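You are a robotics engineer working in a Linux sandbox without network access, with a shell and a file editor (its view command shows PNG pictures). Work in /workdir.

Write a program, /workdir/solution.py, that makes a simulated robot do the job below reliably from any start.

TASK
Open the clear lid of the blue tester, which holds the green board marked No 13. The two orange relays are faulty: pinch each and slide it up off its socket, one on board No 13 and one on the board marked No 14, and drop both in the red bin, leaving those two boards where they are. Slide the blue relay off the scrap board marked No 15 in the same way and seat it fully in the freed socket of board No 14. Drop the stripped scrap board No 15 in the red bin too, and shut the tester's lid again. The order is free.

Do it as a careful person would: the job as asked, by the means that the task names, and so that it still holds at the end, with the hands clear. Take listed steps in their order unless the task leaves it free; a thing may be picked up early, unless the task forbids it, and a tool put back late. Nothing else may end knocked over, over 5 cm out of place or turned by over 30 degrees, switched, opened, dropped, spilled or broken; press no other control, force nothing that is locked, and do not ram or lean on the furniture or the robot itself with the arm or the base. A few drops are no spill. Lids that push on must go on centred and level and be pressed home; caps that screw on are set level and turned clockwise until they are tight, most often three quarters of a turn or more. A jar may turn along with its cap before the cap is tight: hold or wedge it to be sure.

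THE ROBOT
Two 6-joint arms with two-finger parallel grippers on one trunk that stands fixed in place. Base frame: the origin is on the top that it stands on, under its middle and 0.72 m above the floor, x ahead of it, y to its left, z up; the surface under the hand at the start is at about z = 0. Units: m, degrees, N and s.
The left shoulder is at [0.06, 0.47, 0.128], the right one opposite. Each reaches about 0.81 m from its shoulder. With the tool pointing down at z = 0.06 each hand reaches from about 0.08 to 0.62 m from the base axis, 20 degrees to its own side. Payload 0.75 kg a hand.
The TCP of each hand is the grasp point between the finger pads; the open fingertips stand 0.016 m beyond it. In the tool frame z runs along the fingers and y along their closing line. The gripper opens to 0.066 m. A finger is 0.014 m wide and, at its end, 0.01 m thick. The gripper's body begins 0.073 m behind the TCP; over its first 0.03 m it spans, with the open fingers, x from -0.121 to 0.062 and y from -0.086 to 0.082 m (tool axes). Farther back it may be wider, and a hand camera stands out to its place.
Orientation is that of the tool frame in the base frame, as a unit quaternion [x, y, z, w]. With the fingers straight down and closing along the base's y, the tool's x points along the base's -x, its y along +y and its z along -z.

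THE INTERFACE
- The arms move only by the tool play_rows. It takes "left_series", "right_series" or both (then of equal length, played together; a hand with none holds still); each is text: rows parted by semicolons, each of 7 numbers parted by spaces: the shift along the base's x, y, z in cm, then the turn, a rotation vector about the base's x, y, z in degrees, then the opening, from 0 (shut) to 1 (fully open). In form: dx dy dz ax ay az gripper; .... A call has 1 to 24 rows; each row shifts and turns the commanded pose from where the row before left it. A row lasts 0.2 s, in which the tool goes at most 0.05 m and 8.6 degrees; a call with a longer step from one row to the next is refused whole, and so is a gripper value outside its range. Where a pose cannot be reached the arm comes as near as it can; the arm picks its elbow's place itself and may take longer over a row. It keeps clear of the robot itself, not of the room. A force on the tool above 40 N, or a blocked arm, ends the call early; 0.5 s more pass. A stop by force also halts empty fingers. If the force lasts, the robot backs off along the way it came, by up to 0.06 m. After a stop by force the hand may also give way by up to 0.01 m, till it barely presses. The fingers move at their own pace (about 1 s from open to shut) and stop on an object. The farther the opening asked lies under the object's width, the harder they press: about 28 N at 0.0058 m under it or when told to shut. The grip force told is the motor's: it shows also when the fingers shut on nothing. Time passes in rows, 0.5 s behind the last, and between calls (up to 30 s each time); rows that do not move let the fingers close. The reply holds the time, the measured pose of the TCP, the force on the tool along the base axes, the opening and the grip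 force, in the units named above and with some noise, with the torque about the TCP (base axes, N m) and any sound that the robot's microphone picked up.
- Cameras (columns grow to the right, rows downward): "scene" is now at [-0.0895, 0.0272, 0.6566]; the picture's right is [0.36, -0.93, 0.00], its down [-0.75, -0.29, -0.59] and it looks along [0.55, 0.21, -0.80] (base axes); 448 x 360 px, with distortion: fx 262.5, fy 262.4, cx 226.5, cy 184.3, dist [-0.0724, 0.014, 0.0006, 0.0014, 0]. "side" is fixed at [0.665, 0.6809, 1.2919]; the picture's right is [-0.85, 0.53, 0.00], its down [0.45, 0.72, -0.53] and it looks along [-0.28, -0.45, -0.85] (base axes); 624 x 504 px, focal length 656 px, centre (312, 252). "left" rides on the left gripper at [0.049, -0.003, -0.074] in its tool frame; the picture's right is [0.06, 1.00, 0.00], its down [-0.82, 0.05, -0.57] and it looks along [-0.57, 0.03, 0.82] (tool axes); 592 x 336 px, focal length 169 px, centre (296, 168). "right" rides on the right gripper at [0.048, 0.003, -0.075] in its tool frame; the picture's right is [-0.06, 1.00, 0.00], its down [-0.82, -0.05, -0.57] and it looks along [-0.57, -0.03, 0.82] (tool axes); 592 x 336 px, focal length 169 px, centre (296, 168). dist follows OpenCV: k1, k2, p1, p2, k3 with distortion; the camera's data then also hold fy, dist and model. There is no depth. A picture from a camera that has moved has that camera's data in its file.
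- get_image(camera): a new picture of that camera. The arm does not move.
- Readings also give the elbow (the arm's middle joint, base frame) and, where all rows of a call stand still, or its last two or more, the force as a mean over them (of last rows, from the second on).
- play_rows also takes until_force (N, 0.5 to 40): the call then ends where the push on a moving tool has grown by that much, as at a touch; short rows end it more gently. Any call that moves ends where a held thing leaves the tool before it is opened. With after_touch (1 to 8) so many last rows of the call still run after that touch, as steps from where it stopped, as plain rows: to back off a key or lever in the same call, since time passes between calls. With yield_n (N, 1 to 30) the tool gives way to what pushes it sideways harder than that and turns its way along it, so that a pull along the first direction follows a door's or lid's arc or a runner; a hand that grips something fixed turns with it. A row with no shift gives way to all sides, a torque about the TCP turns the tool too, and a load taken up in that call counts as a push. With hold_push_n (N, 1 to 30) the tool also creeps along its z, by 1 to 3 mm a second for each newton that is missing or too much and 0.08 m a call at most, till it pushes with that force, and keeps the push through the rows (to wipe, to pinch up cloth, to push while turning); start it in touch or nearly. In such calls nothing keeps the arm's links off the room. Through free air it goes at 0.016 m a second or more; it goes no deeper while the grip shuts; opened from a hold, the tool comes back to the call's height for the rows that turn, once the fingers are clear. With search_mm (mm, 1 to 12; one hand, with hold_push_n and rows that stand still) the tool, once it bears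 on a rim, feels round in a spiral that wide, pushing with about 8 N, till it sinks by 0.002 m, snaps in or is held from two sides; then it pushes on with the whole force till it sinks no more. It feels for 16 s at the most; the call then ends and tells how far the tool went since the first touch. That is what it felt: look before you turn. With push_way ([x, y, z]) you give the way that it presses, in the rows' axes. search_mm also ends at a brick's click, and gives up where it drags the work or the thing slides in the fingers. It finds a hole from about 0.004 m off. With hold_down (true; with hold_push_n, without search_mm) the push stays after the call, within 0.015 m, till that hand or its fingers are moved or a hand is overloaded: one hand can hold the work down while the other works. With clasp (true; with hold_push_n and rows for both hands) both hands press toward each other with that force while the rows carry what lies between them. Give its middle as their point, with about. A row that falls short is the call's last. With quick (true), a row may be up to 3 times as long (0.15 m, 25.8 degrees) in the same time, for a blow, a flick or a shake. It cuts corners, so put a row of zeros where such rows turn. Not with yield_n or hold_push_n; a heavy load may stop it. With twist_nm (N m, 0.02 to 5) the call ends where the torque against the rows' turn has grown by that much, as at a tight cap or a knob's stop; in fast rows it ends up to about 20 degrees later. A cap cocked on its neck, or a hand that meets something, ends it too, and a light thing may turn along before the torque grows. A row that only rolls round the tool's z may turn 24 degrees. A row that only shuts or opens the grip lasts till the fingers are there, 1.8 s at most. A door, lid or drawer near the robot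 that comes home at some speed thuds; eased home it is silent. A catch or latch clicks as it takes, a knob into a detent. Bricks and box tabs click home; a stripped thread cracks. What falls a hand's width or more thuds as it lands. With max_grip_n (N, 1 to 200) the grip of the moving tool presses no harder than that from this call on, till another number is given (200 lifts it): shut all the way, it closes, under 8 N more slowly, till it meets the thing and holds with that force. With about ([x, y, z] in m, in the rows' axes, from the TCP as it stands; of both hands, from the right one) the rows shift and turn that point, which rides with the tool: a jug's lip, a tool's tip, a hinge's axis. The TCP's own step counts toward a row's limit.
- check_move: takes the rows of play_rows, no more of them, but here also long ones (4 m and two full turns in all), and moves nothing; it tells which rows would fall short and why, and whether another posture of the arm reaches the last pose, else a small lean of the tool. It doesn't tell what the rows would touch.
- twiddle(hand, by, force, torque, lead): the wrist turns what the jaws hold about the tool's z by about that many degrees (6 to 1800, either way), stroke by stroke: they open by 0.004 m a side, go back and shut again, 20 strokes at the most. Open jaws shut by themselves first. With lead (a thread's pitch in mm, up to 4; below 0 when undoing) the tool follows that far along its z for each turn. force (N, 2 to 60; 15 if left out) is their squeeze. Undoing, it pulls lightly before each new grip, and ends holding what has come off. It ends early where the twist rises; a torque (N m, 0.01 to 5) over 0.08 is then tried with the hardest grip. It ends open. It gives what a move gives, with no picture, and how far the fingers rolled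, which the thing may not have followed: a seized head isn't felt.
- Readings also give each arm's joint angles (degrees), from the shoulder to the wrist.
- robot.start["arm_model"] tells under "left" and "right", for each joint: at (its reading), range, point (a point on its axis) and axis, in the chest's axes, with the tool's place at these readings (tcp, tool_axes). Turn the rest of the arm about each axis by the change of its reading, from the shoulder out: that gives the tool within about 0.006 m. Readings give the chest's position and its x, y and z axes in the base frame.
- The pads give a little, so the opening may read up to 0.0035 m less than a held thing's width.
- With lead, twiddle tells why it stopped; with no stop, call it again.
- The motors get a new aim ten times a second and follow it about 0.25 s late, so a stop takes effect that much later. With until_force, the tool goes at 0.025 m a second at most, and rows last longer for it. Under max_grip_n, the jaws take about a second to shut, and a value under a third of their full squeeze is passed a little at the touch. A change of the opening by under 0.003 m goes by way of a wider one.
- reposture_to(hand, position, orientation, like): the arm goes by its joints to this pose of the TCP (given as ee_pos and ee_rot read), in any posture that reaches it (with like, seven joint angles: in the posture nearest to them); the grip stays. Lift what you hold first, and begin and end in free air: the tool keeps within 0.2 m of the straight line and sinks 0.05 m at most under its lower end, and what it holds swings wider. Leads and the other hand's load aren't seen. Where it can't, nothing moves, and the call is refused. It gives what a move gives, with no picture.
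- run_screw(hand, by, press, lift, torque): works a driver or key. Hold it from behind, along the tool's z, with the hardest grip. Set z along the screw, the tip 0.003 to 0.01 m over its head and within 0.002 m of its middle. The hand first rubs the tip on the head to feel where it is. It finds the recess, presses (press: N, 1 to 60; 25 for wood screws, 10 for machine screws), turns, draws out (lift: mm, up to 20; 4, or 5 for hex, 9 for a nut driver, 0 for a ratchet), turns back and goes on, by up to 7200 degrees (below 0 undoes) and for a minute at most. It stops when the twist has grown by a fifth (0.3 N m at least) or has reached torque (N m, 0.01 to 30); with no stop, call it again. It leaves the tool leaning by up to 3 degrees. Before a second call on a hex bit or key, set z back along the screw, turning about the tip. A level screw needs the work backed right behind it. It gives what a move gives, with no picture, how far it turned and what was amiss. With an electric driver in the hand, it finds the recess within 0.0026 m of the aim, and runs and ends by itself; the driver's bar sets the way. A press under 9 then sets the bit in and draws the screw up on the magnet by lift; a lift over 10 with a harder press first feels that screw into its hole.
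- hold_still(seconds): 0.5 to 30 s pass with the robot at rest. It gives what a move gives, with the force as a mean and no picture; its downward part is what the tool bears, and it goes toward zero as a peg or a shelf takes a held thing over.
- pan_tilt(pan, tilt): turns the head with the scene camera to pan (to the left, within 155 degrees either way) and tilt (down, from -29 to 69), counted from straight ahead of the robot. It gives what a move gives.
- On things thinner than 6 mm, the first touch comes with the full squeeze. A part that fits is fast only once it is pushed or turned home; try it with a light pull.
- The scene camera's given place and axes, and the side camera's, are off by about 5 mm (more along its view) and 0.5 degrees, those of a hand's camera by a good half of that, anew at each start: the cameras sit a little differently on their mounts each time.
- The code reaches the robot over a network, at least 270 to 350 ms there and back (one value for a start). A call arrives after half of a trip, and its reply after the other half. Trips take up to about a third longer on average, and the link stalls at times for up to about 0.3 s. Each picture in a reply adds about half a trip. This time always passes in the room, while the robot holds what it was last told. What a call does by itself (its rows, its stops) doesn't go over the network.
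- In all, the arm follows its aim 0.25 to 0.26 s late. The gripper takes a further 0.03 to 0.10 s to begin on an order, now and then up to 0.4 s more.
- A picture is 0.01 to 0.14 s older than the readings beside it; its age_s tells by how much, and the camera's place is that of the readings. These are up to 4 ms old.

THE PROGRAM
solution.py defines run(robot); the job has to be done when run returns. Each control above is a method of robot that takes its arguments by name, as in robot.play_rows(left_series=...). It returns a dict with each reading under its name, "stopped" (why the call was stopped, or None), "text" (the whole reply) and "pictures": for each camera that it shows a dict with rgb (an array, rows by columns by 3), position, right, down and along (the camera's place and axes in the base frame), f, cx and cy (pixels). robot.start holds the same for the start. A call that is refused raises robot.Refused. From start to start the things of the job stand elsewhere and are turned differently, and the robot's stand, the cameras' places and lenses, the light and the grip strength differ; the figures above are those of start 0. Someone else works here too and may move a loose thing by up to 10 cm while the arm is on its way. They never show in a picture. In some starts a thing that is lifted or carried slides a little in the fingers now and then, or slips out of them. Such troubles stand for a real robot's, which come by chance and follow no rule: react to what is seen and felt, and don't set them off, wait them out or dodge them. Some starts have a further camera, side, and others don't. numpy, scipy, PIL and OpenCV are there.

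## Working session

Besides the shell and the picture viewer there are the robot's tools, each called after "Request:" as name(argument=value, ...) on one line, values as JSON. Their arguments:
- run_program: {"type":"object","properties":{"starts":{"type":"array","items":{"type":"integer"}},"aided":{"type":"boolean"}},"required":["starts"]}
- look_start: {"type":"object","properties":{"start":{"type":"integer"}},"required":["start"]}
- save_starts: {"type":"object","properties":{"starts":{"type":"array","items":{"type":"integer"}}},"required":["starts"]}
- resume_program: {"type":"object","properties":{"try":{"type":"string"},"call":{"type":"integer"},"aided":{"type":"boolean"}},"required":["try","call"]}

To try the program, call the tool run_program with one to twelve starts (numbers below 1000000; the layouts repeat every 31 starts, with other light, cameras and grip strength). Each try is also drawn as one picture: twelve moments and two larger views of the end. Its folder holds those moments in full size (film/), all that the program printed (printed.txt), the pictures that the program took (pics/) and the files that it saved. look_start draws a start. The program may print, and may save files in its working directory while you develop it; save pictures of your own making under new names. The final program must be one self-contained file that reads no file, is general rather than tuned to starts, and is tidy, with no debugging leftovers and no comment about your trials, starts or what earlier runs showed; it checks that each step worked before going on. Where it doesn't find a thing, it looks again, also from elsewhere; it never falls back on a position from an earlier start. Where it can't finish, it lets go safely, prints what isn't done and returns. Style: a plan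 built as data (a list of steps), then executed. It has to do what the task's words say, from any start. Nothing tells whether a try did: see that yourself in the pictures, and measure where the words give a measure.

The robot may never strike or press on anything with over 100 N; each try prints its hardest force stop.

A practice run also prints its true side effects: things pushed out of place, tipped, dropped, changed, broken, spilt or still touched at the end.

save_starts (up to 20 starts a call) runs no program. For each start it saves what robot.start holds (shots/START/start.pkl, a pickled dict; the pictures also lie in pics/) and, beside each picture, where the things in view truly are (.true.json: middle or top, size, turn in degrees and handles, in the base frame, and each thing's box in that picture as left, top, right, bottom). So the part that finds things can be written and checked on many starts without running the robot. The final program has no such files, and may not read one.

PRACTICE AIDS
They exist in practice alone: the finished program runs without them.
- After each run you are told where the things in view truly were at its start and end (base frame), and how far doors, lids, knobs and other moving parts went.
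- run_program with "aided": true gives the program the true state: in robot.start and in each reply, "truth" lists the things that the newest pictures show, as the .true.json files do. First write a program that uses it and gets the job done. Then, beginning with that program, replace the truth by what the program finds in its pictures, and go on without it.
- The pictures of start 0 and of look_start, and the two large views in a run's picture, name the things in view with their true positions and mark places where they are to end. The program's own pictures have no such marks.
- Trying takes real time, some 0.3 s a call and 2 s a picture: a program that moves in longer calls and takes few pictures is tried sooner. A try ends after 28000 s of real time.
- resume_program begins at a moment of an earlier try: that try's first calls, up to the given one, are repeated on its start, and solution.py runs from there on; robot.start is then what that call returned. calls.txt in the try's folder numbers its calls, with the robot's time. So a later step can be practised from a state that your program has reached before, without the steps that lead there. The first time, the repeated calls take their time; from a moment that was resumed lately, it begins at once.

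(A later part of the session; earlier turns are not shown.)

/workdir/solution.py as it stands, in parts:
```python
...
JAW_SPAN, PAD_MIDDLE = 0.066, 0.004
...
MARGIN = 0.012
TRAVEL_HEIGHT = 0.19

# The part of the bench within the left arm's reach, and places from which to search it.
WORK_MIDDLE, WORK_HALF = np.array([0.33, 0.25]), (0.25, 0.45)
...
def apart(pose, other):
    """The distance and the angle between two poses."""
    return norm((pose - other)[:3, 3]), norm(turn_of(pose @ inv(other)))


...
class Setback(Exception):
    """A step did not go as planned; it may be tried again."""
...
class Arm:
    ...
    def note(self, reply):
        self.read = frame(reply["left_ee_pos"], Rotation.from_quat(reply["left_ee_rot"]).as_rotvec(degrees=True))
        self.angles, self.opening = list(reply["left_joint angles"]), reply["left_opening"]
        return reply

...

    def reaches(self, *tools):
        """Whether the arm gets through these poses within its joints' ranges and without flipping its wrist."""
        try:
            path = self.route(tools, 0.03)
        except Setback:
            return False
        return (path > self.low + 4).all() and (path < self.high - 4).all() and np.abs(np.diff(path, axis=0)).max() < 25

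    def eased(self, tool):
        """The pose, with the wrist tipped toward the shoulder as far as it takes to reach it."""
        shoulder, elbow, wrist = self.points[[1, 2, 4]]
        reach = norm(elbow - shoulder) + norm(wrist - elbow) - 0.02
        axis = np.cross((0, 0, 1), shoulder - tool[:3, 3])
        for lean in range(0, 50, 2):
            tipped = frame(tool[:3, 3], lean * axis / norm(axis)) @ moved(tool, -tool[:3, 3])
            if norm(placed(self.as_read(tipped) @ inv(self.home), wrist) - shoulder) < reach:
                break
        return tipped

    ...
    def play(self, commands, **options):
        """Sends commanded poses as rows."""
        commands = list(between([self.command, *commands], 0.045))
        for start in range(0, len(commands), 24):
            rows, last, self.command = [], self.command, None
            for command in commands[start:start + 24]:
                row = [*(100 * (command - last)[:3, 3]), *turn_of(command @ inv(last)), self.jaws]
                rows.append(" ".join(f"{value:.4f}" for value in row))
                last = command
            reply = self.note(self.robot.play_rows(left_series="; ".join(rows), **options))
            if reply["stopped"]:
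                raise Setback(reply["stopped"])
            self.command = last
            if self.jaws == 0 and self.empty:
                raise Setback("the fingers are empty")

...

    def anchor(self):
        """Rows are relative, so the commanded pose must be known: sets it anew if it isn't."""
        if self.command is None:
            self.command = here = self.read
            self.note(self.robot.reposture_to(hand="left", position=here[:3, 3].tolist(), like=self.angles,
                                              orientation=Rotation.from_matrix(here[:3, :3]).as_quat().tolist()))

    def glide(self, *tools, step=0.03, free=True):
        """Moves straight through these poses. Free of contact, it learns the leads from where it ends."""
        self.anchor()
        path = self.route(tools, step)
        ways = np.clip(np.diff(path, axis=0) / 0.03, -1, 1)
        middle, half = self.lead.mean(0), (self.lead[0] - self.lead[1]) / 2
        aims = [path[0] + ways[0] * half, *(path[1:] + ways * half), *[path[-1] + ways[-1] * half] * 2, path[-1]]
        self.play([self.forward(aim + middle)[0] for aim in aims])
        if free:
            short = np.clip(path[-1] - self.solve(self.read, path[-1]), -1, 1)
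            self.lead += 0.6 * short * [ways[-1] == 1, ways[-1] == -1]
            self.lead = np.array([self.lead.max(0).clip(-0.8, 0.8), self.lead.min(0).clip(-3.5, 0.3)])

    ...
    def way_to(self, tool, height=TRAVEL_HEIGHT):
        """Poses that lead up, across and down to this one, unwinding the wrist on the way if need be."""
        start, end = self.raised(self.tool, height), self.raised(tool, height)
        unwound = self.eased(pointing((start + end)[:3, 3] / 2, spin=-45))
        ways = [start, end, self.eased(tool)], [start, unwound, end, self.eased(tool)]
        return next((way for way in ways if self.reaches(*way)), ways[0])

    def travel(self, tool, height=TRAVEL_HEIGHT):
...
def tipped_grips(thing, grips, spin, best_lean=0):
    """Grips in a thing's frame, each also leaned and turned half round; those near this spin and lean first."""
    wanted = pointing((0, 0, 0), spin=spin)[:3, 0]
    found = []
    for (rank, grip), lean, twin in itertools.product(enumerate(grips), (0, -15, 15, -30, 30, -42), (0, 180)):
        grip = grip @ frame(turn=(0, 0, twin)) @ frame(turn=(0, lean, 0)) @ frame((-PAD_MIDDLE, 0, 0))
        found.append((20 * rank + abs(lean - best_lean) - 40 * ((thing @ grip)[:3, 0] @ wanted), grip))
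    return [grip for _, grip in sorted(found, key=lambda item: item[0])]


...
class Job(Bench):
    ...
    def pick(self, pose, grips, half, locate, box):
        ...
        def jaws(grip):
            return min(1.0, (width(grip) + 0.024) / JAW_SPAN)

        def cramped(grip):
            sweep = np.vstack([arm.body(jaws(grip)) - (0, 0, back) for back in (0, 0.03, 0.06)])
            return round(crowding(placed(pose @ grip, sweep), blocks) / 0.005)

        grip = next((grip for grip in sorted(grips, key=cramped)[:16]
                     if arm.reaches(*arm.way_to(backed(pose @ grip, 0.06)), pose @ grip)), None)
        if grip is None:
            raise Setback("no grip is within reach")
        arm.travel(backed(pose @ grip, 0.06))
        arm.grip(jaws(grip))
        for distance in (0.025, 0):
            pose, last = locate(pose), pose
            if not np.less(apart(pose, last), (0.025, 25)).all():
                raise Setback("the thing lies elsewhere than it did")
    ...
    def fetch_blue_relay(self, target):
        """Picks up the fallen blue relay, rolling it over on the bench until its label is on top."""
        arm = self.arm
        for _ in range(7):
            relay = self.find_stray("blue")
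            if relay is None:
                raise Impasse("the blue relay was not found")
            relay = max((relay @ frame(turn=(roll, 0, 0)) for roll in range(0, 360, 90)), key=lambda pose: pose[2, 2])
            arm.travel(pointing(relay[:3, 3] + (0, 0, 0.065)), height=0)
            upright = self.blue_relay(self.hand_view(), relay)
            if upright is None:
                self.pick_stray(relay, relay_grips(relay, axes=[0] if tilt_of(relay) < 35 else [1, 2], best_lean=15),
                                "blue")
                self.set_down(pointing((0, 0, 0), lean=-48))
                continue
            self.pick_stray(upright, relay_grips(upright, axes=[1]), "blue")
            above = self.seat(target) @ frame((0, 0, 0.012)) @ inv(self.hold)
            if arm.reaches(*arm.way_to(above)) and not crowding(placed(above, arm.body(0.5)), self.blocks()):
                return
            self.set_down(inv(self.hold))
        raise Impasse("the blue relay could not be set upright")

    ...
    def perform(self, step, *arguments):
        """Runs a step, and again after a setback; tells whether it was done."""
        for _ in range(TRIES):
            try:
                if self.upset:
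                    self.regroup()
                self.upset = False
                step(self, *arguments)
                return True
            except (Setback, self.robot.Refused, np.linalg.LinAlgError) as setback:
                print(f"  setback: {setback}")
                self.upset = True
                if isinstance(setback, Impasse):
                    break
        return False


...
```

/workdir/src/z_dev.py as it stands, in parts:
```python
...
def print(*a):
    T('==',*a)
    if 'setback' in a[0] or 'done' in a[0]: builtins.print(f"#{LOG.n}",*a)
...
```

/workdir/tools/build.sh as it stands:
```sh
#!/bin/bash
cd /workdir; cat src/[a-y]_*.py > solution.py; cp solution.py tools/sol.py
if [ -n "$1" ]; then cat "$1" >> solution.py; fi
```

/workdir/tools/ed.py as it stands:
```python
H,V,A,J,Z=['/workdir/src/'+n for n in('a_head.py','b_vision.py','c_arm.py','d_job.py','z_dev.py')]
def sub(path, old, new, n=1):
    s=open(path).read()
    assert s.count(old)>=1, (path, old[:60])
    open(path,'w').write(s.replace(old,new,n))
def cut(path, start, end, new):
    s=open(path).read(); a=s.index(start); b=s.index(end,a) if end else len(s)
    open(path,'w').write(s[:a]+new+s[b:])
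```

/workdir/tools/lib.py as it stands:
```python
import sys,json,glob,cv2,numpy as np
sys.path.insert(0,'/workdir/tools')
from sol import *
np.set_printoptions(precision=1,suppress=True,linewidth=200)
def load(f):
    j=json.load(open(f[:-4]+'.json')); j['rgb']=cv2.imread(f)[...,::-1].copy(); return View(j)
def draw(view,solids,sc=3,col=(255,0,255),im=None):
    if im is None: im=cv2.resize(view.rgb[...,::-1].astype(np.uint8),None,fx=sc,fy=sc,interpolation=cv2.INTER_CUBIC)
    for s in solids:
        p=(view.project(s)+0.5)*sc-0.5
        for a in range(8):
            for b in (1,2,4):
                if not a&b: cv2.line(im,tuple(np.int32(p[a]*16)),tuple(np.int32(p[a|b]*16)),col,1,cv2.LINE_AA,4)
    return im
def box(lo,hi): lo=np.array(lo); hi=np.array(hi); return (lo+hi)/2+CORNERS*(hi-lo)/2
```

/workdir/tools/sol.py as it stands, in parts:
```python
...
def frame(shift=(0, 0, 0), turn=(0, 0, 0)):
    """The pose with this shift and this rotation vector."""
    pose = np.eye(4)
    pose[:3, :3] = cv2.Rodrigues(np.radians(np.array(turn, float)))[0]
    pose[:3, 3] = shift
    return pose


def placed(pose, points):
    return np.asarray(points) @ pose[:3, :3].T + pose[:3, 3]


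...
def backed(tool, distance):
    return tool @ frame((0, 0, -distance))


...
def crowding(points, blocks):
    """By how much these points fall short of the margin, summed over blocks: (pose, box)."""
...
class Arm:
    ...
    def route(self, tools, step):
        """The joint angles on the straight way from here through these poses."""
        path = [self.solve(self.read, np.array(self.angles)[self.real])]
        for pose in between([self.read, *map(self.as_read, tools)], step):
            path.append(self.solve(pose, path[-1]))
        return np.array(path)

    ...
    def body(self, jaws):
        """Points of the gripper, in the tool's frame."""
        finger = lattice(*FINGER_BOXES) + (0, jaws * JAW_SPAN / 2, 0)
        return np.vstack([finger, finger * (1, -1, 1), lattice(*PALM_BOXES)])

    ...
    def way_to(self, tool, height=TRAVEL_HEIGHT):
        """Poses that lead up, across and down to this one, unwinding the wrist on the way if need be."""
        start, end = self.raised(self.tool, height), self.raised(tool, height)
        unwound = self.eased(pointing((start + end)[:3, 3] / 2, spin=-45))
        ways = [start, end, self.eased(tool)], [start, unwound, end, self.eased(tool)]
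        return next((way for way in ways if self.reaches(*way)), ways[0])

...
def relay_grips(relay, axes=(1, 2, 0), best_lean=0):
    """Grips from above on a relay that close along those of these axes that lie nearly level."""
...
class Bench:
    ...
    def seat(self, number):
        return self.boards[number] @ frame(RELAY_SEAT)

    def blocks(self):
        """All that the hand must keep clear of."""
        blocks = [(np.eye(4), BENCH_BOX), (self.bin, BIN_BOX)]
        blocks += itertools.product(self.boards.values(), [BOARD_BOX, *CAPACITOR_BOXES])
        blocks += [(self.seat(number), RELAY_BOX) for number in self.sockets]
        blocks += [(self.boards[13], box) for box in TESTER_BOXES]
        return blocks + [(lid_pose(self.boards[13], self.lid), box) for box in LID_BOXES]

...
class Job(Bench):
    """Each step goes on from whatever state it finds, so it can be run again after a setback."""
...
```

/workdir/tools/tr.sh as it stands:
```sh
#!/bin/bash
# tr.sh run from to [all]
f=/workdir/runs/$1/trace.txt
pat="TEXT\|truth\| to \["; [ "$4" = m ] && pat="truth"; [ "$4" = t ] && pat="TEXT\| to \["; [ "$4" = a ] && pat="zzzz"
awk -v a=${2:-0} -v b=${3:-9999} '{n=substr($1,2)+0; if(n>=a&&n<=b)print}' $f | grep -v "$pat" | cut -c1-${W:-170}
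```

```bash
cd /workdir; tools/tr.sh 013_start17 28 100 a | sed 's/relay\[0.[23][28]2, 0.202, 0.017\]-90.0\/0//g; s/circu.*//' | grep -v "TEXT" | cut -c1-150 | head -90
```

```text
#28 t76  to [359.8 429.5 287. ] lean 0 err [-0.9  0.3  0.6][ 0.2 -0.2  0.2] op 23.7
#28 t76 == drop the relay of board No 13 in the bin
#29 t82  to [360.2 481.6 131.6] lean 30 err [ 0.3 -0.2  4.5][ 0.1 -0.6 -0.5] op 23.7
#31 t84       truth relay[0.392, 0.472, 0.069]-90.0/0   
#31 t84     board 64 [ 3.  -3.7 -3.4][ 1.1 -0.1  2.9]
#32 t88  to [378.  475.  101.3] lean 30 err [-0.9  0.2  1.6][ 0.1 -0.2 -0.2] op 55.8
#33 t88       truth relay[0.392, 0.472, 0.069]-90.0/0   
#33 t88     board 50 [-1.1  2.4 -0.9][0.3 0.4 0.6]
#34 t92  to [389.2 477.2  79.6] lean 30 err [1.4 1.4 0. ][-0.1 -0.2  0.1] op 55.8
#35 t94  to [389.2 477.2  79.6] lean 30 err [0.2 0.5 0. ][ 0.8  0.1 -0.8] op 55.8
#36 t96  to [389.2 477.2  79.6] lean 30 err [ 0.6 -0.2  1.2][ 0.1 -0.3 -0.2] op 55.8
#38 t99  to [389.8 477.   84.9] lean 30 err [ 0.5 -0.2 -0.9][ 0.3  0.  -0.6] op 31.1
#39 t102  to [389.8 477.   89.9] lean 30 err [ 0.2 -0.4 -0.3][ 0.1 -0.1 -0.3] op 31.1
#40 t104  to [389.8 477.   98.9] lean 30 err [-0.7  0.7 -0.3][ 1.1  0.  -1.3] op 31.1
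#41 t104       truth relay[0.391, 0.474, 0.087]-91.0/1   
#41 t104     board 41 [-0.6  0.8  0.1][ 0.1  0.1 -0. ]
#42 t104       truth relay[0.391, 0.474, 0.087]-91.0/1   
#42 t104     watch_bin False 0.70 [304.6 -61.9  -0. ][ 0.   0.  -9.5]
#44 t113  to [260.3 -54.5 190. ] lean 10 err [127.4 534.3 -10.7][  51.6  -15.5 -165.7] op 31.1
#45 t113       truth relay[0.389, 0.479, 0.168]-91.0/2   
#45 t113     watch_bin False 0.72 [304.6 -61.9  -0. ][ 0.   0.  -9.5]
#46 t113       truth relay[0.39, 0.479, 0.169]-91.0/2   
#46 t113     see_bin 1.24 [311.  -71.3   0. ][ 0.   0.  -4.5]
#49 t126  to [266.1 -67.8 110. ] lean 4 err [134.2 559.6  19.6][-51.3  -2.3 170.6] op 31.1
#53 t131  to [283.4 -39.1 200. ] lean 10 err [113.7 542.1 -34. ][ 38.3 -24.2 -82.6] op 42.7
#54 t131       truth relay[0.303, 0.742, -0.705]-133.0/180   
#54 t131     see_bin 0.00 [311.  -71.3   0. ][ 0.   0.  -4.5]
#55 t135 ==   setback: stopped in row 11 (left hand): the force on the tool passed its limit at 49 N (the readings are from after the stop); the comma
#58 t141  to [454.7 913.1 172.8] lean 52 err [  9.7 -10.9 -23.7][-3.5  1.3 -1.2] op 65.9
#59 t143  to [464.4 902.2 190. ] lean 54 err [  3.7  -3.3 -29.3][-5.6  2.5  1.1] op 65.9
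#60 t143       truth relay[0.303, 0.742, -0.705]-133.0/180   
#60 t143 ==   setback: a pose is out of reach
#62 t147 ==   setback: stopped in row 7 (left hand): the force on the tool passed its limit at 40 N (the readings are from after the stop); the comman
#65 t152 ==   setback: stopped in row 9 (left hand): the force on the tool passed its limit at 40 N (the readings are from after the stop); the comman
#68 t157 ==   setback: stopped in row 7 (left hand): the force on the tool passed its limit at 40 N (the readings are from after the stop); the comman
#71 t161 ==   setback: stopped in row 8 (left hand): the force on the tool passed its limit at 40 N (the readings are from after the stop); the comman
#74 t166 ==   setback: stopped in row 7 (left hand): the force on the tool passed its limit at 40 N (the readings are from after the stop); the comman
#77 t170 ==   setback: stopped in row 5 (left hand): the force on the tool passed its limit at 40 N (the readings are from after the stop); the comman
#80 t175 ==   setback: stopped in row 6 (left hand): the force on the tool passed its limit at 40 N (the readings are from after the stop); the comman
#83 t179 ==   setback: stopped in row 7 (left hand): the force on the tool passed its limit at 40 N (the readings are from after the stop); the comman
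#86 t184 ==   setback: stopped in row 7 (left hand): the force on the tool passed its limit at 44 N (the readings are from after the stop); the comman
#89 t189 ==   setback: stopped in row 7 (left hand): the arm was blocked (forearm on something outside); the commanded pose is now the measured one
#92 t193 ==   setback: stopped in row 7 (left hand): the force on the tool passed its limit at 48 N (the readings are from after the stop); the comman
#95 t198 ==   setback: stopped in row 6 (left hand): the force on the tool passed its limit at 40 N (the readings are from after the stop); the comman
#98 t202 ==   setback: stopped in row 5 (left hand): the force on the tool passed its limit at 40 N (the readings are from after the stop); the comman
```

```bash
cd /workdir; tools/tr.sh 013_start16 105 135 m | grep -v "board\|label" | cut -c1-150; echo;  tools/tr.sh 013_start19 112 150 m | grep -v "board\|label" | cut -c1-150
```

```text
#106 t267  to [386.8 200.5  54.2] lean 1 err [ 2.1  1.6 -0.6][-0.1  0.2 -0.2] op 56.3
#108 t271  to [386.4 200.7  29.8] lean 1 err [1.8 1.6 0.3][ 0.  -0.2 -0.4] op 56.3
#109 t273  to [386.4 200.7  29.8] lean 1 err [1.  1.  0.1][-0.2  0.3 -0. ] op 56.3
#111 t276  to [388.5 201.8  34. ] lean 1 err [3.8 0.4 0.3][-0.2 -0.1 -0.6] op 30.8
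#112 t279  to [388.5 201.8  39. ] lean 1 err [ 1.   1.5 -3.6][-0.   0.5 -0.5] op 30.8
#113 t281  to [388.5 201.8  48. ] lean 1 err [ 3.8  0.8 -0.2][ 0.1 -0.2 -0.5] op 30.8
#115 t286  to [228.8 200.6  48.1] lean 1 err [ 4.1 -0.7  0.9][-0.3 -0.3 -0.1] op 30.8
#116 t286     foot [ 2.8  1.6 18.9] off 2.9 high 19.1
#117 t291  to [230.3 198.3  38.2] lean 2 err [2.1 0.1 0.3][-0.4  0.1 -0.9] op 30.8
#118 t291     foot [2.2 0.2 8.4] off 2.4 high 8.6
#119 t295  to [230.1 198.6  38.2] lean 2 err [3.5 0.9 3.3][-0.6 -0.7 -0.1] op 30.8
#120 t295     foot [ 3.7  0.8 11.3] off 3.8 high 11.7
#121 t298  to [230.2 198.6  38.2] lean 2 err [2.4 0.6 0.5][-0.1 -0.2  0. ] op 30.8
#122 t298     foot [2.6 0.8 8.7] off 2.6 high 8.8
#123 t302  to [230.1 198.6  38.2] lean 2 err [2.4 0.1 0.9][-0.3 -0.1  0.1] op 30.8
#124 t302     foot [2.6 0.3 8.8] off 2.6 high 8.9
#125 t306  to [230.2 198.6  38.2] lean 2 err [2.9 1.  0.7][-0.2 -0.1 -0.3] op 30.8
#126 t306     foot [3.2 1.3 8.8] off 3.3 high 8.9
#127 t310  to [230.  198.5  38.2] lean 2 err [ 2.   1.4 -0. ][-0.1 -0.   0.1] op 30.8
#128 t310     foot [2.2 1.4 7.8] off 2.2 high 7.9
#129 t314  to [230.5 198.4  38.2] lean 2 err [ 2.   1.8 -0.6][-0.1 -0.   0. ] op 30.8
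#130 t314     foot [2.6 1.7 7.3] off 2.6 high 7.4
#131 t318  to [230.3 198.7  38.2] lean 2 err [3.1 0.3 0.8][-0.4 -0.3  0.1] op 30.8
#132 t318     foot [3.6 0.1 9.1] off 3.6 high 9.3
#133 t322  to [230.1 198.5  38.2] lean 2 err [ 2.4  1.6 -0.8][0.2 0.1 0. ] op 30.8
#134 t322     foot [2.4 1.8 7.7] off 2.4 high 7.8
#135 t326  to [230.2 198.5  38.2] lean 2 err [2.4 0.7 0.6][-0.3 -0.1  0.1] op 30.8

#112 t290  to [387.  205.5  29.5] lean 1 err [ 3.4 -3.5  0.4][-0.9 -0.7 -0.8] op 55.9
#113 t292  to [387.  205.5  29.5] lean 1 err [ 1.6 -2.5 -0.8][-0.7 -0.2 -1.2] op 55.9
#114 t294  to [387.  205.5  29.5] lean 1 err [ 1.1 -2.1 -0.7][-0.3 -0.7 -1.3] op 55.9
#116 t298  to [388.2 203.7  33. ] lean 1 err [ 2.4 -1.7  0.3][-0.4 -0.5 -1.1] op 31.0
#117 t301  to [388.2 203.7  38. ] lean 1 err [ 2.8 -1.7  0.9][-0.7 -0.8 -1.1] op 31.0
#118 t303  to [388.2 203.7  47. ] lean 1 err [ 1.5 -1.  -0.9][-0.3 -0.4 -0.9] op 31.0
#120 t308  to [229.6 204.7  47.2] lean 0 err [ 3.6 -2.6  0.6][-0.7 -0.5 -1. ] op 31.0
#121 t308     foot [-0.1  1.9 13.2] off 2.1 high 13.4
#122 t312  to [233.1 200.2  43.6] lean 1 err [ 1.7 -1.9  0.3][-0.8 -0.7 -1.1] op 31.0
#123 t312     foot [ 2.4 -2.1  8.7] off 2.7 high 9.1
#124 t317  to [232.9 200.3  43.7] lean 1 err [ 2.4 -3.2 -0.6][-0.5 -0.3 -0.8] op 31.0
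#125 t317     foot [ 2.5 -3.4  7.9] off 3.8 high 8.2
#126 t321  to [232.8 200.3  43.7] lean 1 err [ 1.7 -3.3  2.5][-1.1 -0.8 -1.3] op 31.0
#127 t321     foot [ 2.3 -3.9 11.1] off 4.4 high 11.7
#128 t326  to [232.9 200.3  43.7] lean 1 err [ 1.6 -2.   0.2][-0.5 -0.4 -0.8] op 31.0
#129 t326     foot [ 1.9 -2.3  8.5] off 2.6 high 8.8
#130 t330  to [232.7 200.3  43.7] lean 1 err [ 2.  -3.3 -0.1][-1.  -0.6 -1. ] op 31.0
#131 t330     foot [ 2.3 -3.8  8.6] off 4.2 high 9.2
#132 t335  to [233.1 200.1  43.7] lean 1 err [ 1.8 -2.3  0.8][-0.7 -0.6 -1. ] op 31.0
#133 t335     foot [ 2.3 -2.7  9.1] off 3.2 high 9.6
#134 t339  to [232.9 200.   43.7] lean 1 err [ 1.4 -3.3  0.5][-0.8 -0.5 -1. ] op 31.0
#135 t339     foot [ 1.5 -3.9  9. ] off 4.4 high 9.4
#136 t344  to [232.8 200.3  43.7] lean 1 err [ 2.1 -1.9 -0.2][-0.7 -0.4 -1.2] op 30.7
#137 t344     foot [ 2.2 -2.2  8.2] off 2.8 high 8.6
#138 t349  to [232.9 200.5  43.7] lean 1 err [ 2.  -1.5  0.3][-0.5 -0.6 -1. ] op 30.7
#139 t349     foot [ 2.3 -1.5  8.8] off 2.6 high 9.2
#140 t353  to [233.  200.2  43.7] lean 1 err [ 1.1 -3.5  0.4][-0.8 -0.5 -0.8] op 30.7
#141 t353     foot [ 1.8 -4.1  9. ] off 4.4 high 9.5
#142 t358  to [233.  200.2  43.7] lean 1 err [ 1.4 -1.5 -0.8][-0.5 -0.2 -0.9] op 30.7
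#143 t358     foot [ 1.5 -2.   7.8] off 2.4 high 8.1
#144 t362  to [232.9 200.4  43.7] lean 1 err [ 2.1 -3.9  0.6][-0.8 -0.7 -1. ] op 30.7
#145 t362     foot [ 2.4 -4.   9.1] off 4.4 high 9.6
#146 t367  to [232.9 200.3  43.7] lean 1 err [ 2.5 -1.9 -0.2][-0.8 -0.4 -0.7] op 30.7
#147 t367     foot [ 2.6 -2.4  8.3] off 2.8 high 8.7
#148 t371  to [232.9 200.   43.7] lean 1 err [ 1.4 -1.6  0.4][-0.5 -0.6 -1. ] op 30.7
#149 t371     foot [ 1.6 -2.2  8.9] off 2.6 high 9.3
#150 t376  to [233.  200.3  43.7] lean 1 err [ 0.5 -1.6 -0.3][-0.7 -0.1 -1.1] op 30.7
```

```bash
cd /workdir; for r in 013_start17 013_start16 013_start19; do echo == $r; grep TEXT runs/$r/trace.txt | grep -v "stopped in row" | cut -c1-420 | head -8; done; grep -h TEXT runs/013_start{2,12,15,18,20,21,22}/trace.txt | cut -c1-300 | head
```

```text
== 013_start17
#43 t112 TEXT ['left hand out of reach, approached as far as the arm can: row 5 (row 5: joint 6 at its end (1 is at the shoulder); short by 0.023 m and 6.0 degrees)']
#44 t113 TEXT ['left hand out of reach, approached as far as the arm can: row 1 (row 1: joint 6 at its end (1 is at the shoulder); short by 0.019 m and 6.0 degrees)']
#47 t118 TEXT ['left hand out of reach, approached as far as the arm can: row 15 (row 15: the arm is stretched; short by 0.019 m and 6.0 degrees)']
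#49 t126 TEXT ['left hand out of reach, approached as far as the arm can: row 4 (row 4: joint 6 at its end (1 is at the shoulder); short by 0.008 m and 2.0 degrees)']
#51 t129 TEXT ['left hand out of reach, approached as far as the arm can: row 1 (row 1: joint 6 at its end (1 is at the shoulder); short by 0.011 m and 4.0 degrees)', 'heard: thud, thud']
#52 t130 TEXT ['left hand out of reach, approached as far as the arm can: row 3 (row 3: joint 6 at its end (1 is at the shoulder); short by 0.027 m and 5.0 degrees)']
#87 t185 TEXT ['the left forearm leant on something, up to 6 N']
#88 t187 TEXT ['the left forearm leant on something, up to 6 N']
== 013_start16
== 013_start19
#103 t263 TEXT ['stopped in row 12 (left hand): the held thing left the tool; the commanded pose is now the measured one']
```

```bash
cd /workdir; tools/tr.sh 013_start19 1 112 m | grep " to \[" | cut -c1-110 | awk 'NR%2==0'; echo; tools/tr.sh 013_start16 1 105 m | grep " to \[" | cut -c1-110 | awk 'NR%2==0'
```

```text
#5 t9  to [225. 125. 210.] lean 0 err [-0.8  2.4  0.9][-0.1 -0.1  0.2] op 66.4
#9 t19  to [360. 415. 210.] lean 0 err [-1.7 -0.6 -0.6][-0.1 -0.2 -0.2] op 66.4
#15 t44  to [363.3 422.6 287. ] lean 0 err [ 0.3 -2.3 -1.2][-0.  -0.1 -0.2] op 66.4
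#19 t54  to [325.5 420.1 135.9] lean 15 err [-0.6  0.4 -0.9][ 0.1 -0.1 -0.1] op 24.3
#23 t67  to [520.6 432.7 219.2] lean 7 err [ -0.8 -13.    0.6][-1.1 -0.1 -0.9] op 7.7
#26 t74  to [527.9 433.1 278.7] lean 1 err [ 1.2  2.6 -3.4][0.3 0.6 0.3] op 23.6
#31 t94  to [352.3 460.3 131.6] lean 30 err [-0.2  2.   2.8][ 0.1 -0.7  0.2] op 23.6
#35 t102  to [379.2 471.  101.3] lean 30 err [-0.5  0.3 -1.4][-0.4  0.   1.3] op 55.6
#38 t108  to [392.6 469.8  79.6] lean 30 err [-0.7  1.3 -0.4][0.9 0.1 0.4] op 55.6
#40 t112  to [392.6 469.8  79.6] lean 30 err [0.6 3.5 0.5][ 1.4 -0.2  0.2] op 55.6
#43 t118  to [391.7 473.8  83.3] lean 30 err [-1.4  1.6 -3.2][1.4 0.4 0.1] op 31.3
#45 t123  to [391.7 473.8  97.3] lean 30 err [-0.1  2.8 -0.1][ 1.7  0.1 -0.4] op 31.3
#52 t143  to [251.1 -39.1 110. ] lean 0 err [ 8.3  3.  -2.9][-0.8 -0.  -0.5] op 30.8
#56 t154  to [202.8 -14.4 200. ] lean 0 err [ 5.  -3.2 -9.7][ 0.7  1.2 -0.7] op 43.0
#61 t170  to [536.9 425.8 278.3] lean 5 err [-2.4  4.6  0.3][ 0.1 -1.4 -0.4] op 24.0
#64 t177  to [518.7 420.1 218.7] lean 7 err [-0.1  1.2 -3.5][-0.4 -0.4 -0.9] op 24.0
#66 t181  to [518.7 420.1 218.7] lean 7 err [ 3.8  2.7 -3.9][-0.5 -1.  -0.4] op 24.0
#70 t195  to [320.5 408.  132.1] lean 15 err [6.  6.4 5.7][ 1.1 -2.1  0. ] op 7.8
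#73 t202  to [306.8 407.2 193.8] lean 15 err [ 1.6 -2.4  3.8][-0.3 -1.2 -0.7] op 23.9
#76 t212  to [228.3 207.8  89.6] lean 0 err [ 0.6 -3.6 -0.4][-0.9  0.3 -0.9] op 23.9
#80 t220  to [228.  206.7  54.6] lean 0 err [ 3.1 -0.8 -1.7][-0.7 -0.2 -0.3] op 55.9
#82 t224  to [228.  206.7  54.6] lean 0 err [ 1.6 -2.  -1.1][-0.6 -0.3 -0.7] op 55.9
#85 t230  to [228.2 206.6  29.6] lean 0 err [ 4.2 -5.   0.6][-0.8 -0.7 -0.8] op 55.9
#87 t234  to [228.2 206.6  29.6] lean 0 err [ 3.5 -1.6 -0.3][-0.5 -0.3 -0.8] op 55.9
#90 t240  to [231.6 204.6  38.5] lean 1 err [ 1.4 -3.2  0.7][-0.9 -0.5 -1. ] op 30.9
#94 t251  to [320.6 -33.2 190. ] lean 14 err [ 1.6  1.8 -1. ][-0.3 -0.8 -0.3] op 30.9
#99 t263  to [263.1 -25.  200. ] lean 8 err [ 2.2 -0.3 -7.3][ 1.2  0.6 -1.1] op 42.9
#104 t275  to [388.2 212.3  91.3] lean 1 err [ 2.5  0.2 -2.1][-0.2 -0.4 -0.4] op 42.9
#108 t282  to [387.6 205.1  54.3] lean 1 err [ 3.8 -1.7 -0.9][-0.5 -0.6 -1.2] op 55.9
#111 t288  to [387.  205.5  29.5] lean 1 err [ 2.3 -1.3 -1.9][-0.4 -0.6 -1. ] op 55.9

#5 t9  to [225. 130. 210.] lean 0 err [-0.3  2.6  1.1][ 0.1  0.1 -0.1] op 66.2
#9 t18  to [360. 415. 210.] lean 0 err [-2.3  0.2  0.5][-0.1  0.1 -0.1] op 66.2
#15 t44  to [365.  423.7 287. ] lean 0 err [ 0.2  0.1 -1.4][ 0.   0.2 -0.2] op 66.2
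#19 t53  to [329.3 419.3 134.6] lean 15 err [0.3 0.5 1. ][-0.1 -0.3  0.1] op 23.9
#23 t67  to [525.2 425.5 219.2] lean 7 err [-0.2 -6.3 -3.9][-0.4  0.6 -0.2] op 7.7
#26 t73  to [532.5 425.8 278.7] lean 1 err [ 2.1  1.  -5.2][ 0.1  0.5 -0.2] op 23.7
#31 t92  to [356.5 461.2 131.6] lean 30 err [1.7 1.1 0.7][ 0.2 -0.2  0.2] op 23.7
#35 t100  to [380.8 470.4 101.3] lean 30 err [1.8 1.  1.8][-0.4 -0.5  1.9] op 56.0
#37 t104  to [380.8 470.4 101.3] lean 30 err [-0.2  2.7  0.2][0.5 0.  1.6] op 56.0
#40 t110  to [392.8 469.8  79.6] lean 30 err [1.1 4.7 1.1][ 1.  -0.2  1. ] op 56.0
#42 t113  to [392.8 469.8  79.6] lean 30 err [0.2 1.6 0.4][ 1.2 -0.1  0.4] op 56.0
#45 t119  to [393.  472.4  88.9] lean 30 err [-0.9  4.4  0.7][ 0.8 -0.1  0.8] op 31.5
#50 t138  to [317.  -55.6 190. ] lean 18 err [ 4.8  2.4 -0.1][-1.1 -0.  -0.2] op 30.9
#55 t148  to [334.5 -29.  200. ] lean 14 err [ 5.4  3.7 -5.5][ 1.1  1.2 -0.3] op 42.8
#60 t162  to [364.9 417.5 287. ] lean 0 err [1.3 2.8 0.3][-0.2 -0.6  0.4] op 42.8
#64 t171  to [526.7 418.3 217.3] lean 8 err [ 1.8  1.4 -3.6][ 0.2 -0.5 -0.2] op 24.4
#66 t175  to [526.7 418.3 217.3] lean 8 err [ 2.5  1.2 -2.6][ 0.2 -0.6  0.1] op 24.4
#70 t186  to [332.  409.2 147. ] lean 14 err [5.1 8.5 2.9][ 1.6 -1.4  0.2] op 7.6
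#73 t195  to [310.6 408.2 193.8] lean 15 err [ 3.6 -2.1  6. ][-0.4 -1.3 -0.3] op 23.7
#76 t201  to [361.9 422.2 287. ] lean 0 err [2.8 0.7 2.4][-0.5 -0.7 -0.3] op 23.7
#81 t214  to [226.8 199.7  54.6] lean 0 err [ 2.2 -1.   0.6][-0.5  0.2  0.1] op 55.8
#84 t220  to [226.5 199.4  29.6] lean 0 err [ 2.1 -0.5 -0.4][-0.4  0.1  0.1] op 55.8
#86 t223  to [226.5 199.4  29.6] lean 0 err [ 1.5  0.3 -0.3][-0.1  0.  -0.4] op 55.8
#89 t229  to [229.3 199.   38.5] lean 0 err [ 2.4  1.1 -1.6][ 0.1  0.1 -0.3] op 31.2
#93 t240  to [379.6 -59.5 190. ] lean 26 err [ 1.9  2.9 -1.2][ 0.  -0.1 -0.5] op 31.2
#98 t250  to [322.5 -33.3 200. ] lean 14 err [  3.6   0.7 -12.4][ 2.   1.2 -0.5] op 43.2
#103 t262  to [391.3 201.5  88. ] lean 1 err [ 4.7  2.8 -0.7][-0.2 -0.1  0.4] op 43.2
```

```bash
cd /workdir/tools; python3 -c "
from lib import *
import pickle
class R: pass
r=R(); r.start=pickle.load(open('/workdir/shots/0/start.pkl','rb')); b=Job(r); a=b.arm
for Y in (0.1,0.15,0.2):
  b.boards={13:frame((0.39,Y+0.27,0.052)),14:frame((0.22,Y,0)),15:frame((0.38,Y,0))}; b.bin=frame((0.3,-0.06,0)); b.lid=83
  pose=b.seat(13); blocks=b.blocks()
  for g in relay_grips(pose,axes=[1]):
    sweep=np.vstack([a.body(0.85)-(0,0,k) for k in (0,.03,.06)]); t=pose@g
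    c=[round(1000*crowding(placed(t,sweep),[k]),1) for k in blocks]
    if sum(c)<25:
      try: q=a.route(a.way_to(backed(t,0.06))+[t],0.03)[-1]
      except Setback: q=None
      print(Y,'x',t[:3,0].round(2)*100,'z',t[:3,2]*100,[(i,x) for i,x in enumerate(c) if x],q)
"
```

```text
0.1 x [-74.   0. -67.] z [ 66.9   0.  -74.3] [(2, np.float64(0.6)), (3, np.float64(3.9)), (16, np.float64(7.3))] [ 13.5 -14.2 146.2 -52.9  11.3  62.4]
0.1 x [97.  0. 26.] z [ 25.9   0.  -96.6] [(2, np.float64(1.3)), (14, np.float64(0.7)), (16, np.float64(1.9))] [   9.9   -6.3  128.4   -3.7   43.2 -167.8]
0.1 x [87.  0. 50.] z [ 50.    0.  -86.6] [(2, np.float64(1.4)), (14, np.float64(0.8))] [  11.9  -12.2  139.4  -14.7   24.  -156.3]
0.15 x [-74.   0. -67.] z [ 66.9   0.  -74.3] [(2, np.float64(0.6)), (3, np.float64(3.9)), (16, np.float64(7.3))] [ -0.5 -15.3 147.2   3.4   6.2  -3.8]
0.15 x [97.  0. 26.] z [ 25.9   0.  -96.6] [(2, np.float64(1.3)), (14, np.float64(0.7)), (16, np.float64(1.9))] [  -0.4   -7.   129.2    0.2   42.8 -180.6]
0.15 x [87.  0. 50.] z [ 50.    0.  -86.6] [(2, np.float64(1.4)), (14, np.float64(0.8))] [  -0.5  -13.2  140.3    0.7   22.8 -181.1]
0.2 x [-74.   0. -67.] z [ 66.9   0.  -74.3] [(2, np.float64(0.6)), (3, np.float64(3.9)), (16, np.float64(7.3))] [-14.5 -14.  146.1  54.5  11.8 -64.8]
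0.2 x [97.  0. 26.] z [ 25.9   0.  -96.6] [(2, np.float64(1.3)), (14, np.float64(0.7)), (16, np.float64(1.9))] [ -10.7   -6.2  128.2    4.    43.2 -193.3]
0.2 x [87.  0. 50.] z [ 50.    0.  -86.6] [(2, np.float64(1.4)), (14, np.float64(0.8))] [ -12.8  -12.1  139.3   15.7   24.2 -205.6]
```

```bash
cd /workdir; for r in runs/01[123]_start*; do echo $r $(awk '/== drop the relay of board No 13/{f=1} f&&/ to \[/{n++; if(/op 3[01]/&&n>2){print last; exit}; last=$0}' $r/trace.txt | cut -c1-110) n=$(awk '/== drop the relay of board No 13/{f=1} f&&/ to \[/{n++; if(/op 3[01]/&&n>2){print n; exit}}' $r/trace.txt); done; grep -n "lean" src_v1/d_job.py | head
```

```text
runs/011_start2 #35 t99 to [396.4 415.8 81.3] lean 42 err [-0.3 -0.4 -0.6][-0.4 0.2 -0.3] op 55.7 n=4
runs/011_start5 #39 t113 to [394.5 467.8 80.6] lean 30 err [ 1.7 -1.2 3.6][-0.5 -0.6 0.6] op 56.2 n=9
runs/011_start6 #38 t104 to [395.3 468.6 81.3] lean 42 err [ 0.2 0.7 -0. ][ 1. -0.1 -1. ] op 55.7 n=8
runs/012_start10 #36 t107 to [395.4 468.2 81.3] lean 42 err [-1. -0.3 0.6][ 0. 0.1 -0. ] op 55.7 n=5
runs/012_start11 #37 t105 to [397. 472.4 81.3] lean 42 err [-0.9 0.5 -0.2][ 0.4 0.1 -0.5] op 56.0 n=6
runs/012_start12 #39 t108 to [385.7 515.5 93.8] lean 30 err [-0.4 0.9 -1.4][0. 0.3 0.4] op 39.2 n=8
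runs/012_start13 #37 t110 to [395.5 474.7 81.3] lean 42 err [ 0.5 0.4 -0.4][-0. -0. 0.1] op 55.6 n=4
runs/012_start14 #36 t111 to [393. 420.7 77.6] lean 15 err [0.3 0.3 0.1][ 0.1 -0. 0. ] op 55.6 n=4
runs/012_start2 #42 t122 to [385.9 418.4 190. ] lean 15 err [ 0.1 -0. -0.3][0.1 0.1 0.1] op 38.9 n=8
runs/012_start6 #40 t113 to [387.9 470.1 76.6] lean 30 err [-0.8 3.1 -0.7][0.8 0. 0.6] op 55.7 n=8
runs/012_start9 #35 t98 to [395.3 469.5 81.3] lean 42 err [-0. -0.5 -1.3][-0. 0.3 -0.1] op 55.9 n=4
runs/013_start12 #36 t102 to [386.2 516.7 79.6] lean 30 err [-0. -0. 0.2][-0.3 0. -0.2] op 55.9 n=5
runs/013_start15 #37 t105 to [396. 473.7 83.6] lean 30 err [1.6 0.1 1.9][-0.2 -0.4 0.4] op 55.6 n=7
runs/013_start16 #42 t113 to [392.8 469.8 79.6] lean 30 err [0.2 1.6 0.4][ 1.2 -0.1 0.4] op 56.0 n=10
runs/013_start17 #36 t96 to [389.2 477.2 79.6] lean 30 err [ 0.6 -0.2 1.2][ 0.1 -0.3 -0.2] op 55.8 n=6
runs/013_start18 #36 t109 to [394. 476.4 84.3] lean 42 err [0.3 0.3 0.2][ 0.6 0. -0.4] op 56.1 n=6
runs/013_start19 #41 t114 to [392.6 469.8 79.6] lean 30 err [-1. 4.9 -0.5][1.5 0.2 0.5] op 55.6 n=9
runs/013_start2 #36 t107 to [388.8 419.4 80.6] lean 15 err [ 0.1 -1.1 -0. ][-0.1 -0. 0.1] op 55.9 n=4
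runs/013_start20 #40 t131 to [390.4 511.5 84.3] lean 42 err [-0.2 0.1 0.1][ 0.4 0.1 -0.3] op 55.9 n=7
runs/013_start21 #37 t105 to [391.6 472.4 79.6] lean 30 err [-0. -0.6 0. ][ 1.3 -0.1 -2.5] op 55.7 n=7
runs/013_start22 #38 t108 to [392.2 424.6 79.6] lean 30 err [ 0.2 -0.7 -0.3][-0.2 -0.2 -0.5] op 55.8 n=4
12:    """The tool's pose for the relay on a board; in the tester it leans away from the open lid."""
14:        return board @ pointing(RELAY_SEAT + (-0.005, 0, 0.0165), lean=-34)
20:    return backed(tester @ pointing(place, lean=-15 + 22 * angle / LID_OPEN, spin=90), 0.004)
```

```bash
cd /workdir/tools; python3 - <<'EOF'
from ed import *
cut(A,'    def reaches(self','    def eased(','''    def strain(self, *tools):
        """By how many degrees the way through these poses comes too near a joint's end or flips the wrist."""
        try:
            path = self.route(tools, 0.03)
        except Setback:
            return np.inf
        excess = (np.maximum(self.low - path, path - self.high) + JOINT_ROOM).max(1).clip(0)
        return max(excess.max() - excess[0], excess[-1], np.abs(np.diff(path, axis=0)).max() - 25)

''')
sub(A,'''        ways = [start, end, self.eased(tool)], [start, unwound, end, self.eased(tool)]
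        return next((way for way in ways if self.reaches(*way)), ways[0])
''','''        return min([start, end, self.eased(tool)], [start, unwound, end, self.eased(tool)],
                   key=lambda way: self.strain(*way))
''')
sub(A,'''                raise Setback(reply["stopped"])
''','''                raise Setback(reply["stopped"])
            if "out of reach" in reply["text"] or apart(self.read, last)[0] > 0.05:
                raise Setback("the arm fell short of its aim")
''')
cut(A,'    def anchor(self','    def glide(','''    def anchor(self, anew=False):
        """Rows are relative, so the commanded pose must be known exactly: sets it if it isn't, or anew."""
        if anew or self.command is None:
            here, self.command = self.read if self.command is None else self.command, None
            self.note(self.robot.reposture_to(hand="left", position=here[:3, 3].tolist(), like=self.angles,
                                              orientation=Rotation.from_matrix(here[:3, :3]).as_quat().tolist()))
            self.command = here

''')
sub(A,'''        path = self.route(tools, step)
        ways =''','''        path = self.route(tools, step)
        if (np.maximum(self.low - path, path - self.high)[1:] > 0).any():
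            raise Setback("a joint would pass its end")
        ways =''')
sub(H,'TRAVEL_HEIGHT = 0.19\n','TRAVEL_HEIGHT = 0.19\nJOINT_ROOM = (4, 4, 4, 22, 4, 22)\n')
sub(J,'if arm.reaches(*arm.way_to(backed(pose @ grip, 0.06)), pose @ grip)), None)','if not arm.strain(*arm.way_to(backed(pose @ grip, 0.06)), pose @ grip)), None)')
sub(J,'if arm.reaches(*arm.way_to(above)) and not crowding(','if not arm.strain(*arm.way_to(above)) and not crowding(')
sub(J,'''(0, -15, 15, -30, 30, -42), (0, 180)):
        grip = grip @ frame(turn=(0, 0, twin)) @ frame(turn=(0, lean, 0)) @ frame((-PAD_MIDDLE, 0, 0))
''','''(0, -15, 15, -27, 27, -38), (0, 180)):
        leaned = frame((-0.01 * np.sin(np.radians(lean)), 0, 0), (0, lean, 0))
        grip = grip @ frame(turn=(0, 0, twin)) @ leaned @ frame((-PAD_MIDDLE, 0, 0))
''')
sub(J,'''                self.upset = False
''','''                self.upset = False
                self.arm.anchor(anew=True)
''')
EOF
cd ..; tools/build.sh src/z_dev.py; grep -n "reaches" solution.py; cd tools; python3 -c "
from lib import *
import pickle
class R: pass
r=R(); r.start=pickle.load(open('/workdir/shots/0/start.pkl','rb')); b=Job(r); a=b.arm
for Y in (0.1,0.15,0.2):
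  b.boards={13:frame((0.39,Y+0.27,0.052)),14:frame((0.22,Y,0)),15:frame((0.38,Y,0))}; b.bin=frame((0.3,-0.06,0)); b.lid=83
  pose=b.seat(13); blocks=b.blocks()
  for g in relay_grips(pose,axes=[1]):
    sweep=np.vstack([a.body(0.85)-(0,0,k) for k in (0,.03,.06)]); t=pose@g
    c=crowding(placed(t,sweep),blocks)*1000
    if c<35:
      w=a.way_to(backed(t,0.06))+[t]; print(Y,'x',t[:3,0].round(2)*100,round(c),round(a.strain(*w)),a.route(w,0.03)[-1])
"
```

```text
334:def fit_outline(view, score, shape, pose, spread, reaches):
337:    for reach in reaches:
0.1 x [-79.   0. -62.] 13 0 [ 13.2 -14.8 144.5 -32.1  15.3  41.5]
0.1 x [100.   0.   0.] 28 19 [   8.3    1.7  117.1   -0.    61.1 -171.7]
0.1 x [97.  0. 26.] 2 16 [   9.9   -6.8  128.9   -3.8   43.1 -167.7]
0.1 x [89.  0. 45.] 2 11 [  11.6  -12.1  138.1  -11.3   27.9 -159.7]
0.15 x [-79.   0. -62.] 13 0 [ -0.5 -15.9 145.5   1.5  12.4  -1.9]
0.15 x [100.   0.   0.] 28 27 [  -0.4    1.1  117.9   -0.    61.  -180.4]
0.15 x [97.  0. 26.] 2 28 [  -0.4   -7.5  129.7    0.2   42.8 -180.6]
0.15 x [89.  0. 45.] 2 28 [  -0.5  -13.1  139.     0.5   27.  -180.9]
0.2 x [-79.   0. -62.] 13 0 [-14.1 -14.6 144.4  33.8  15.7 -44.1]
0.2 x [100.   0.   0.] 28 36 [  -9.     1.8  117.     0.    61.1 -189.1]
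0.2 x [97.  0. 26.] 2 40 [ -10.8   -6.6  128.7    4.1   43.2 -193.4]
0.2 x [89.  0. 45.] 2 49 [ -12.6  -12.   137.9   12.1   28.1 -202. ]
```

```bash
cd /workdir; tools/tr.sh 013_start12 92 130 a | sed 's/circu.*//; s/relay\[0.[45][0-9]*, -*0.0[^]]*\][^ ]* //g' | grep -v "board\|label" | cut -c1-130; grep -l "left the tool" runs/*/trace.txt; cat src/z_exp.py | head -40
```

```text
#92 t240  to [394.1 255.1  91.2] lean 2 err [-1.1  0.1  0.3][-0.2 -0.2  0. ] op 43.3
#94 t242       truth relay[0.382, 0.252, 0.017]-90.0/0 
#95 t246  to [388.7 253.7  53.8] lean 1 err [-0.1 -1.2  1.1][-0.2 -0.3 -0.3] op 56.1
#96 t246       truth relay[0.382, 0.252, 0.017]-90.0/0 
#97 t249  to [388.8 252.   29.3] lean 1 err [-0.6 -0.3 -0.4][-0.1 -0.   0.5] op 56.1
#99 t253  to [388.1 251.4  32.8] lean 1 err [-0.7  0.4 -3.8][ 0.1  0.2 -0. ] op 31.2
#100 t255  to [388.1 251.4  37.8] lean 1 err [-1.9  1.  -4.3][0.3 0.3 0.1] op 31.2
#101 t258  to [388.1 251.4  46.8] lean 1 err [ 0.   0.1 -1.1][-0.  -0.1  0.1] op 31.2
#102 t258       truth relay[0.382, 0.252, 0.034]-90.0/0 
#103 t263 TEXT ['stopped in row 12 (left hand): the held thing left the tool; the commanded pose is now the measured one']
#103 t263 ==   setback: stopped in row 12 (left hand): the held thing left the tool; the commanded pose is now the measured one
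#106 t268  to [232.2 251.2 107.4] lean 1 err [-0.7  2.7  2.3][-0.6 -0.4 -0.2] op 23.8
#107 t270  to [228.  252.5  76.6] lean 0 err [-0.3  1.7  1.6][-0.2 -0.4  0.3] op 23.8
#108 t270       truth relay[0.268, 0.251, 0.02]-88.0/11 
#109 t276  to [227.7 254.4 190. ] lean 0 err [-2.8  1.6  1.8][-0.5 -0.3  0.1] op 23.8
#110 t276       truth relay[0.268, 0.251, 0.02]-88.0/11 
#111 t279  to [234.9 256.  210. ] lean 0 err [-2.   1.   0.3][ 0.  -0.1 -0.5] op 23.8
#112 t279       truth relay[0.268, 0.251, 0.02]-88.0/11 
#113 t283  to [273.5 252.9 116.7] lean 0 err [-0.6 -0.   1.9][-0.1 -0.1 -0.2] op 23.8
#114 t283       truth relay[0.268, 0.251, 0.02]-88.0/11 
#114 t283     stray [276.3 253.9  14.3][ 2.  11.6 -4.3]
#115 t287  to [276.3 253.9  79.3] lean 0 err [ 1.9 -2.3  3.3][-0.4 -0.3  0. ] op 23.8
#116 t287       truth relay[0.268, 0.251, 0.02]-88.0/11 
#117 t291  to [278.1 250.2  95.9] lean 2 err [-0.6 -0.6 -0.6][ 0.  -0.  -0.1] op 23.8
#119 t293       truth relay[0.268, 0.251, 0.02]-88.0/11 
#120 t296  to [281.9 251.4  58.2] lean 3 err [-0.2  0.3 -1.8][-0.  -0.  -0.1] op 56.1
#121 t296       truth relay[0.268, 0.251, 0.02]-88.0/11 
#122 t299  to [278.5 252.3  33.8] lean 3 err [-0.6  0.8  0.2][-0.  -0.2  0. ] op 56.1
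#124 t302  to [278.  253.1  38.1] lean 2 err [-0.9  0.8  1.3][-0.1 -0.1 -0.2] op 31.1
#125 t304  to [278.  253.1  43.1] lean 2 err [-1.1  1.1 -0.1][ 0.1 -0.  -0. ] op 31.1
#126 t307  to [278.  253.1  52.1] lean 2 err [0.1 0.  0. ][ 0.1  0.1 -0. ] op 31.1
#127 t310  to [228.4 253.6  52.6] lean 11 err [ 0.4 -1.4  1.5][-0.2  0.3  0.3] op 31.1
#128 t310       truth relay[0.22, 0.256, 0.036]-90.0/1 
#128 t310     foot [-0.6  3.8 19.2] off 3.9 high 19.8
#129 t314  to [229.6 247.9  41. ] lean 9 err [-0.1  0.6 -0.3][ 0.3  0.2 -0. ] op 31.1
#130 t314       truth relay[0.221, 0.253, 0.026]-90.0/1 
#130 t314     foot [0.3 0.4 8.6] off 0.6 high 8.7
runs/012_start6/trace.txt
runs/013_start12/trace.txt

import pickle
def glide2(self, goal, jig, gain, step=0.004, hold=1):
    self.anchor()
    here = self.read
    path = [self.solve(here, np.array(self.angles)[self.real])]
    shift, turn = (goal - here)[:3, 3], turn_of(goal @ inv(here))
    count = int(max(norm(shift) / step, norm(turn) / min(6, 400 * step))) + 1
    for share in np.arange(1, count + 1) / count:
        pose = frame(here[:3, 3] + share * shift, share * turn) @ moved(here, -here[:3, 3])
        path.append(self.solve(pose, path[-1]))
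    ways = np.clip(np.diff(path, axis=0) / 0.03, -1, 1)
    middle, half = self.lead.mean(0), (self.lead[0] - self.lead[1]) / 2
    last = path[-1] + ways[-1] * half
    aims = [path[0] + ways[0] * half, *(path[1:] + ways * half), last - jig*np.eye(6)[5]*np.sign(ways[-1][5]+1e-9), *[last]*hold, path[-1]]
    self.play([self.forward(aim + middle)[0] for aim in aims])
    short = np.clip(path[-1] - self.solve(self.read, path[-1]), -0.6, 0.6)
    self.lead += gain * short * [ways[-1] == 1, ways[-1] == -1]
    self.lead = np.array([self.lead.max(0).clip(-0.8, 0.8), self.lead.min(0).clip(-3.5, 0.3)])
    return short, ways[-1]

def run(robot):
    arm=Arm(robot); arm.jaws=0.0
    arm.anchor()
    home=moved(arm.read,(0,0,0.005)); out=[]
    lead0=arm.lead.copy()
    for jig,gain,hold in ((0,0.8,1),(0.9,0.8,2),(0.9,0.4,2),(0,0.4,2),(0.9,0.4,4)):
        rng=np.random.default_rng(0); arm.lead=lead0.copy(); E=[]; S=[]
        for k in range(36):
            goal=moved(home, rng.normal(0,1,3)*(0.001,0.001,0.002))
            s,w=glide2(arm,goal,jig,gain,hold=hold)
            E.append((arm.read-goal)[:3,3]*1000); S.append(s)
        E=np.array(E)[8:]; S=np.array(S)[8:]
        print(jig,gain,hold,'rms',np.sqrt((E**2).mean(0)).round(2),'max',np.abs(E).max(0).round(1),'joint',S.std(0).round(2)); print(arm.lead.round(2).ravel())
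```

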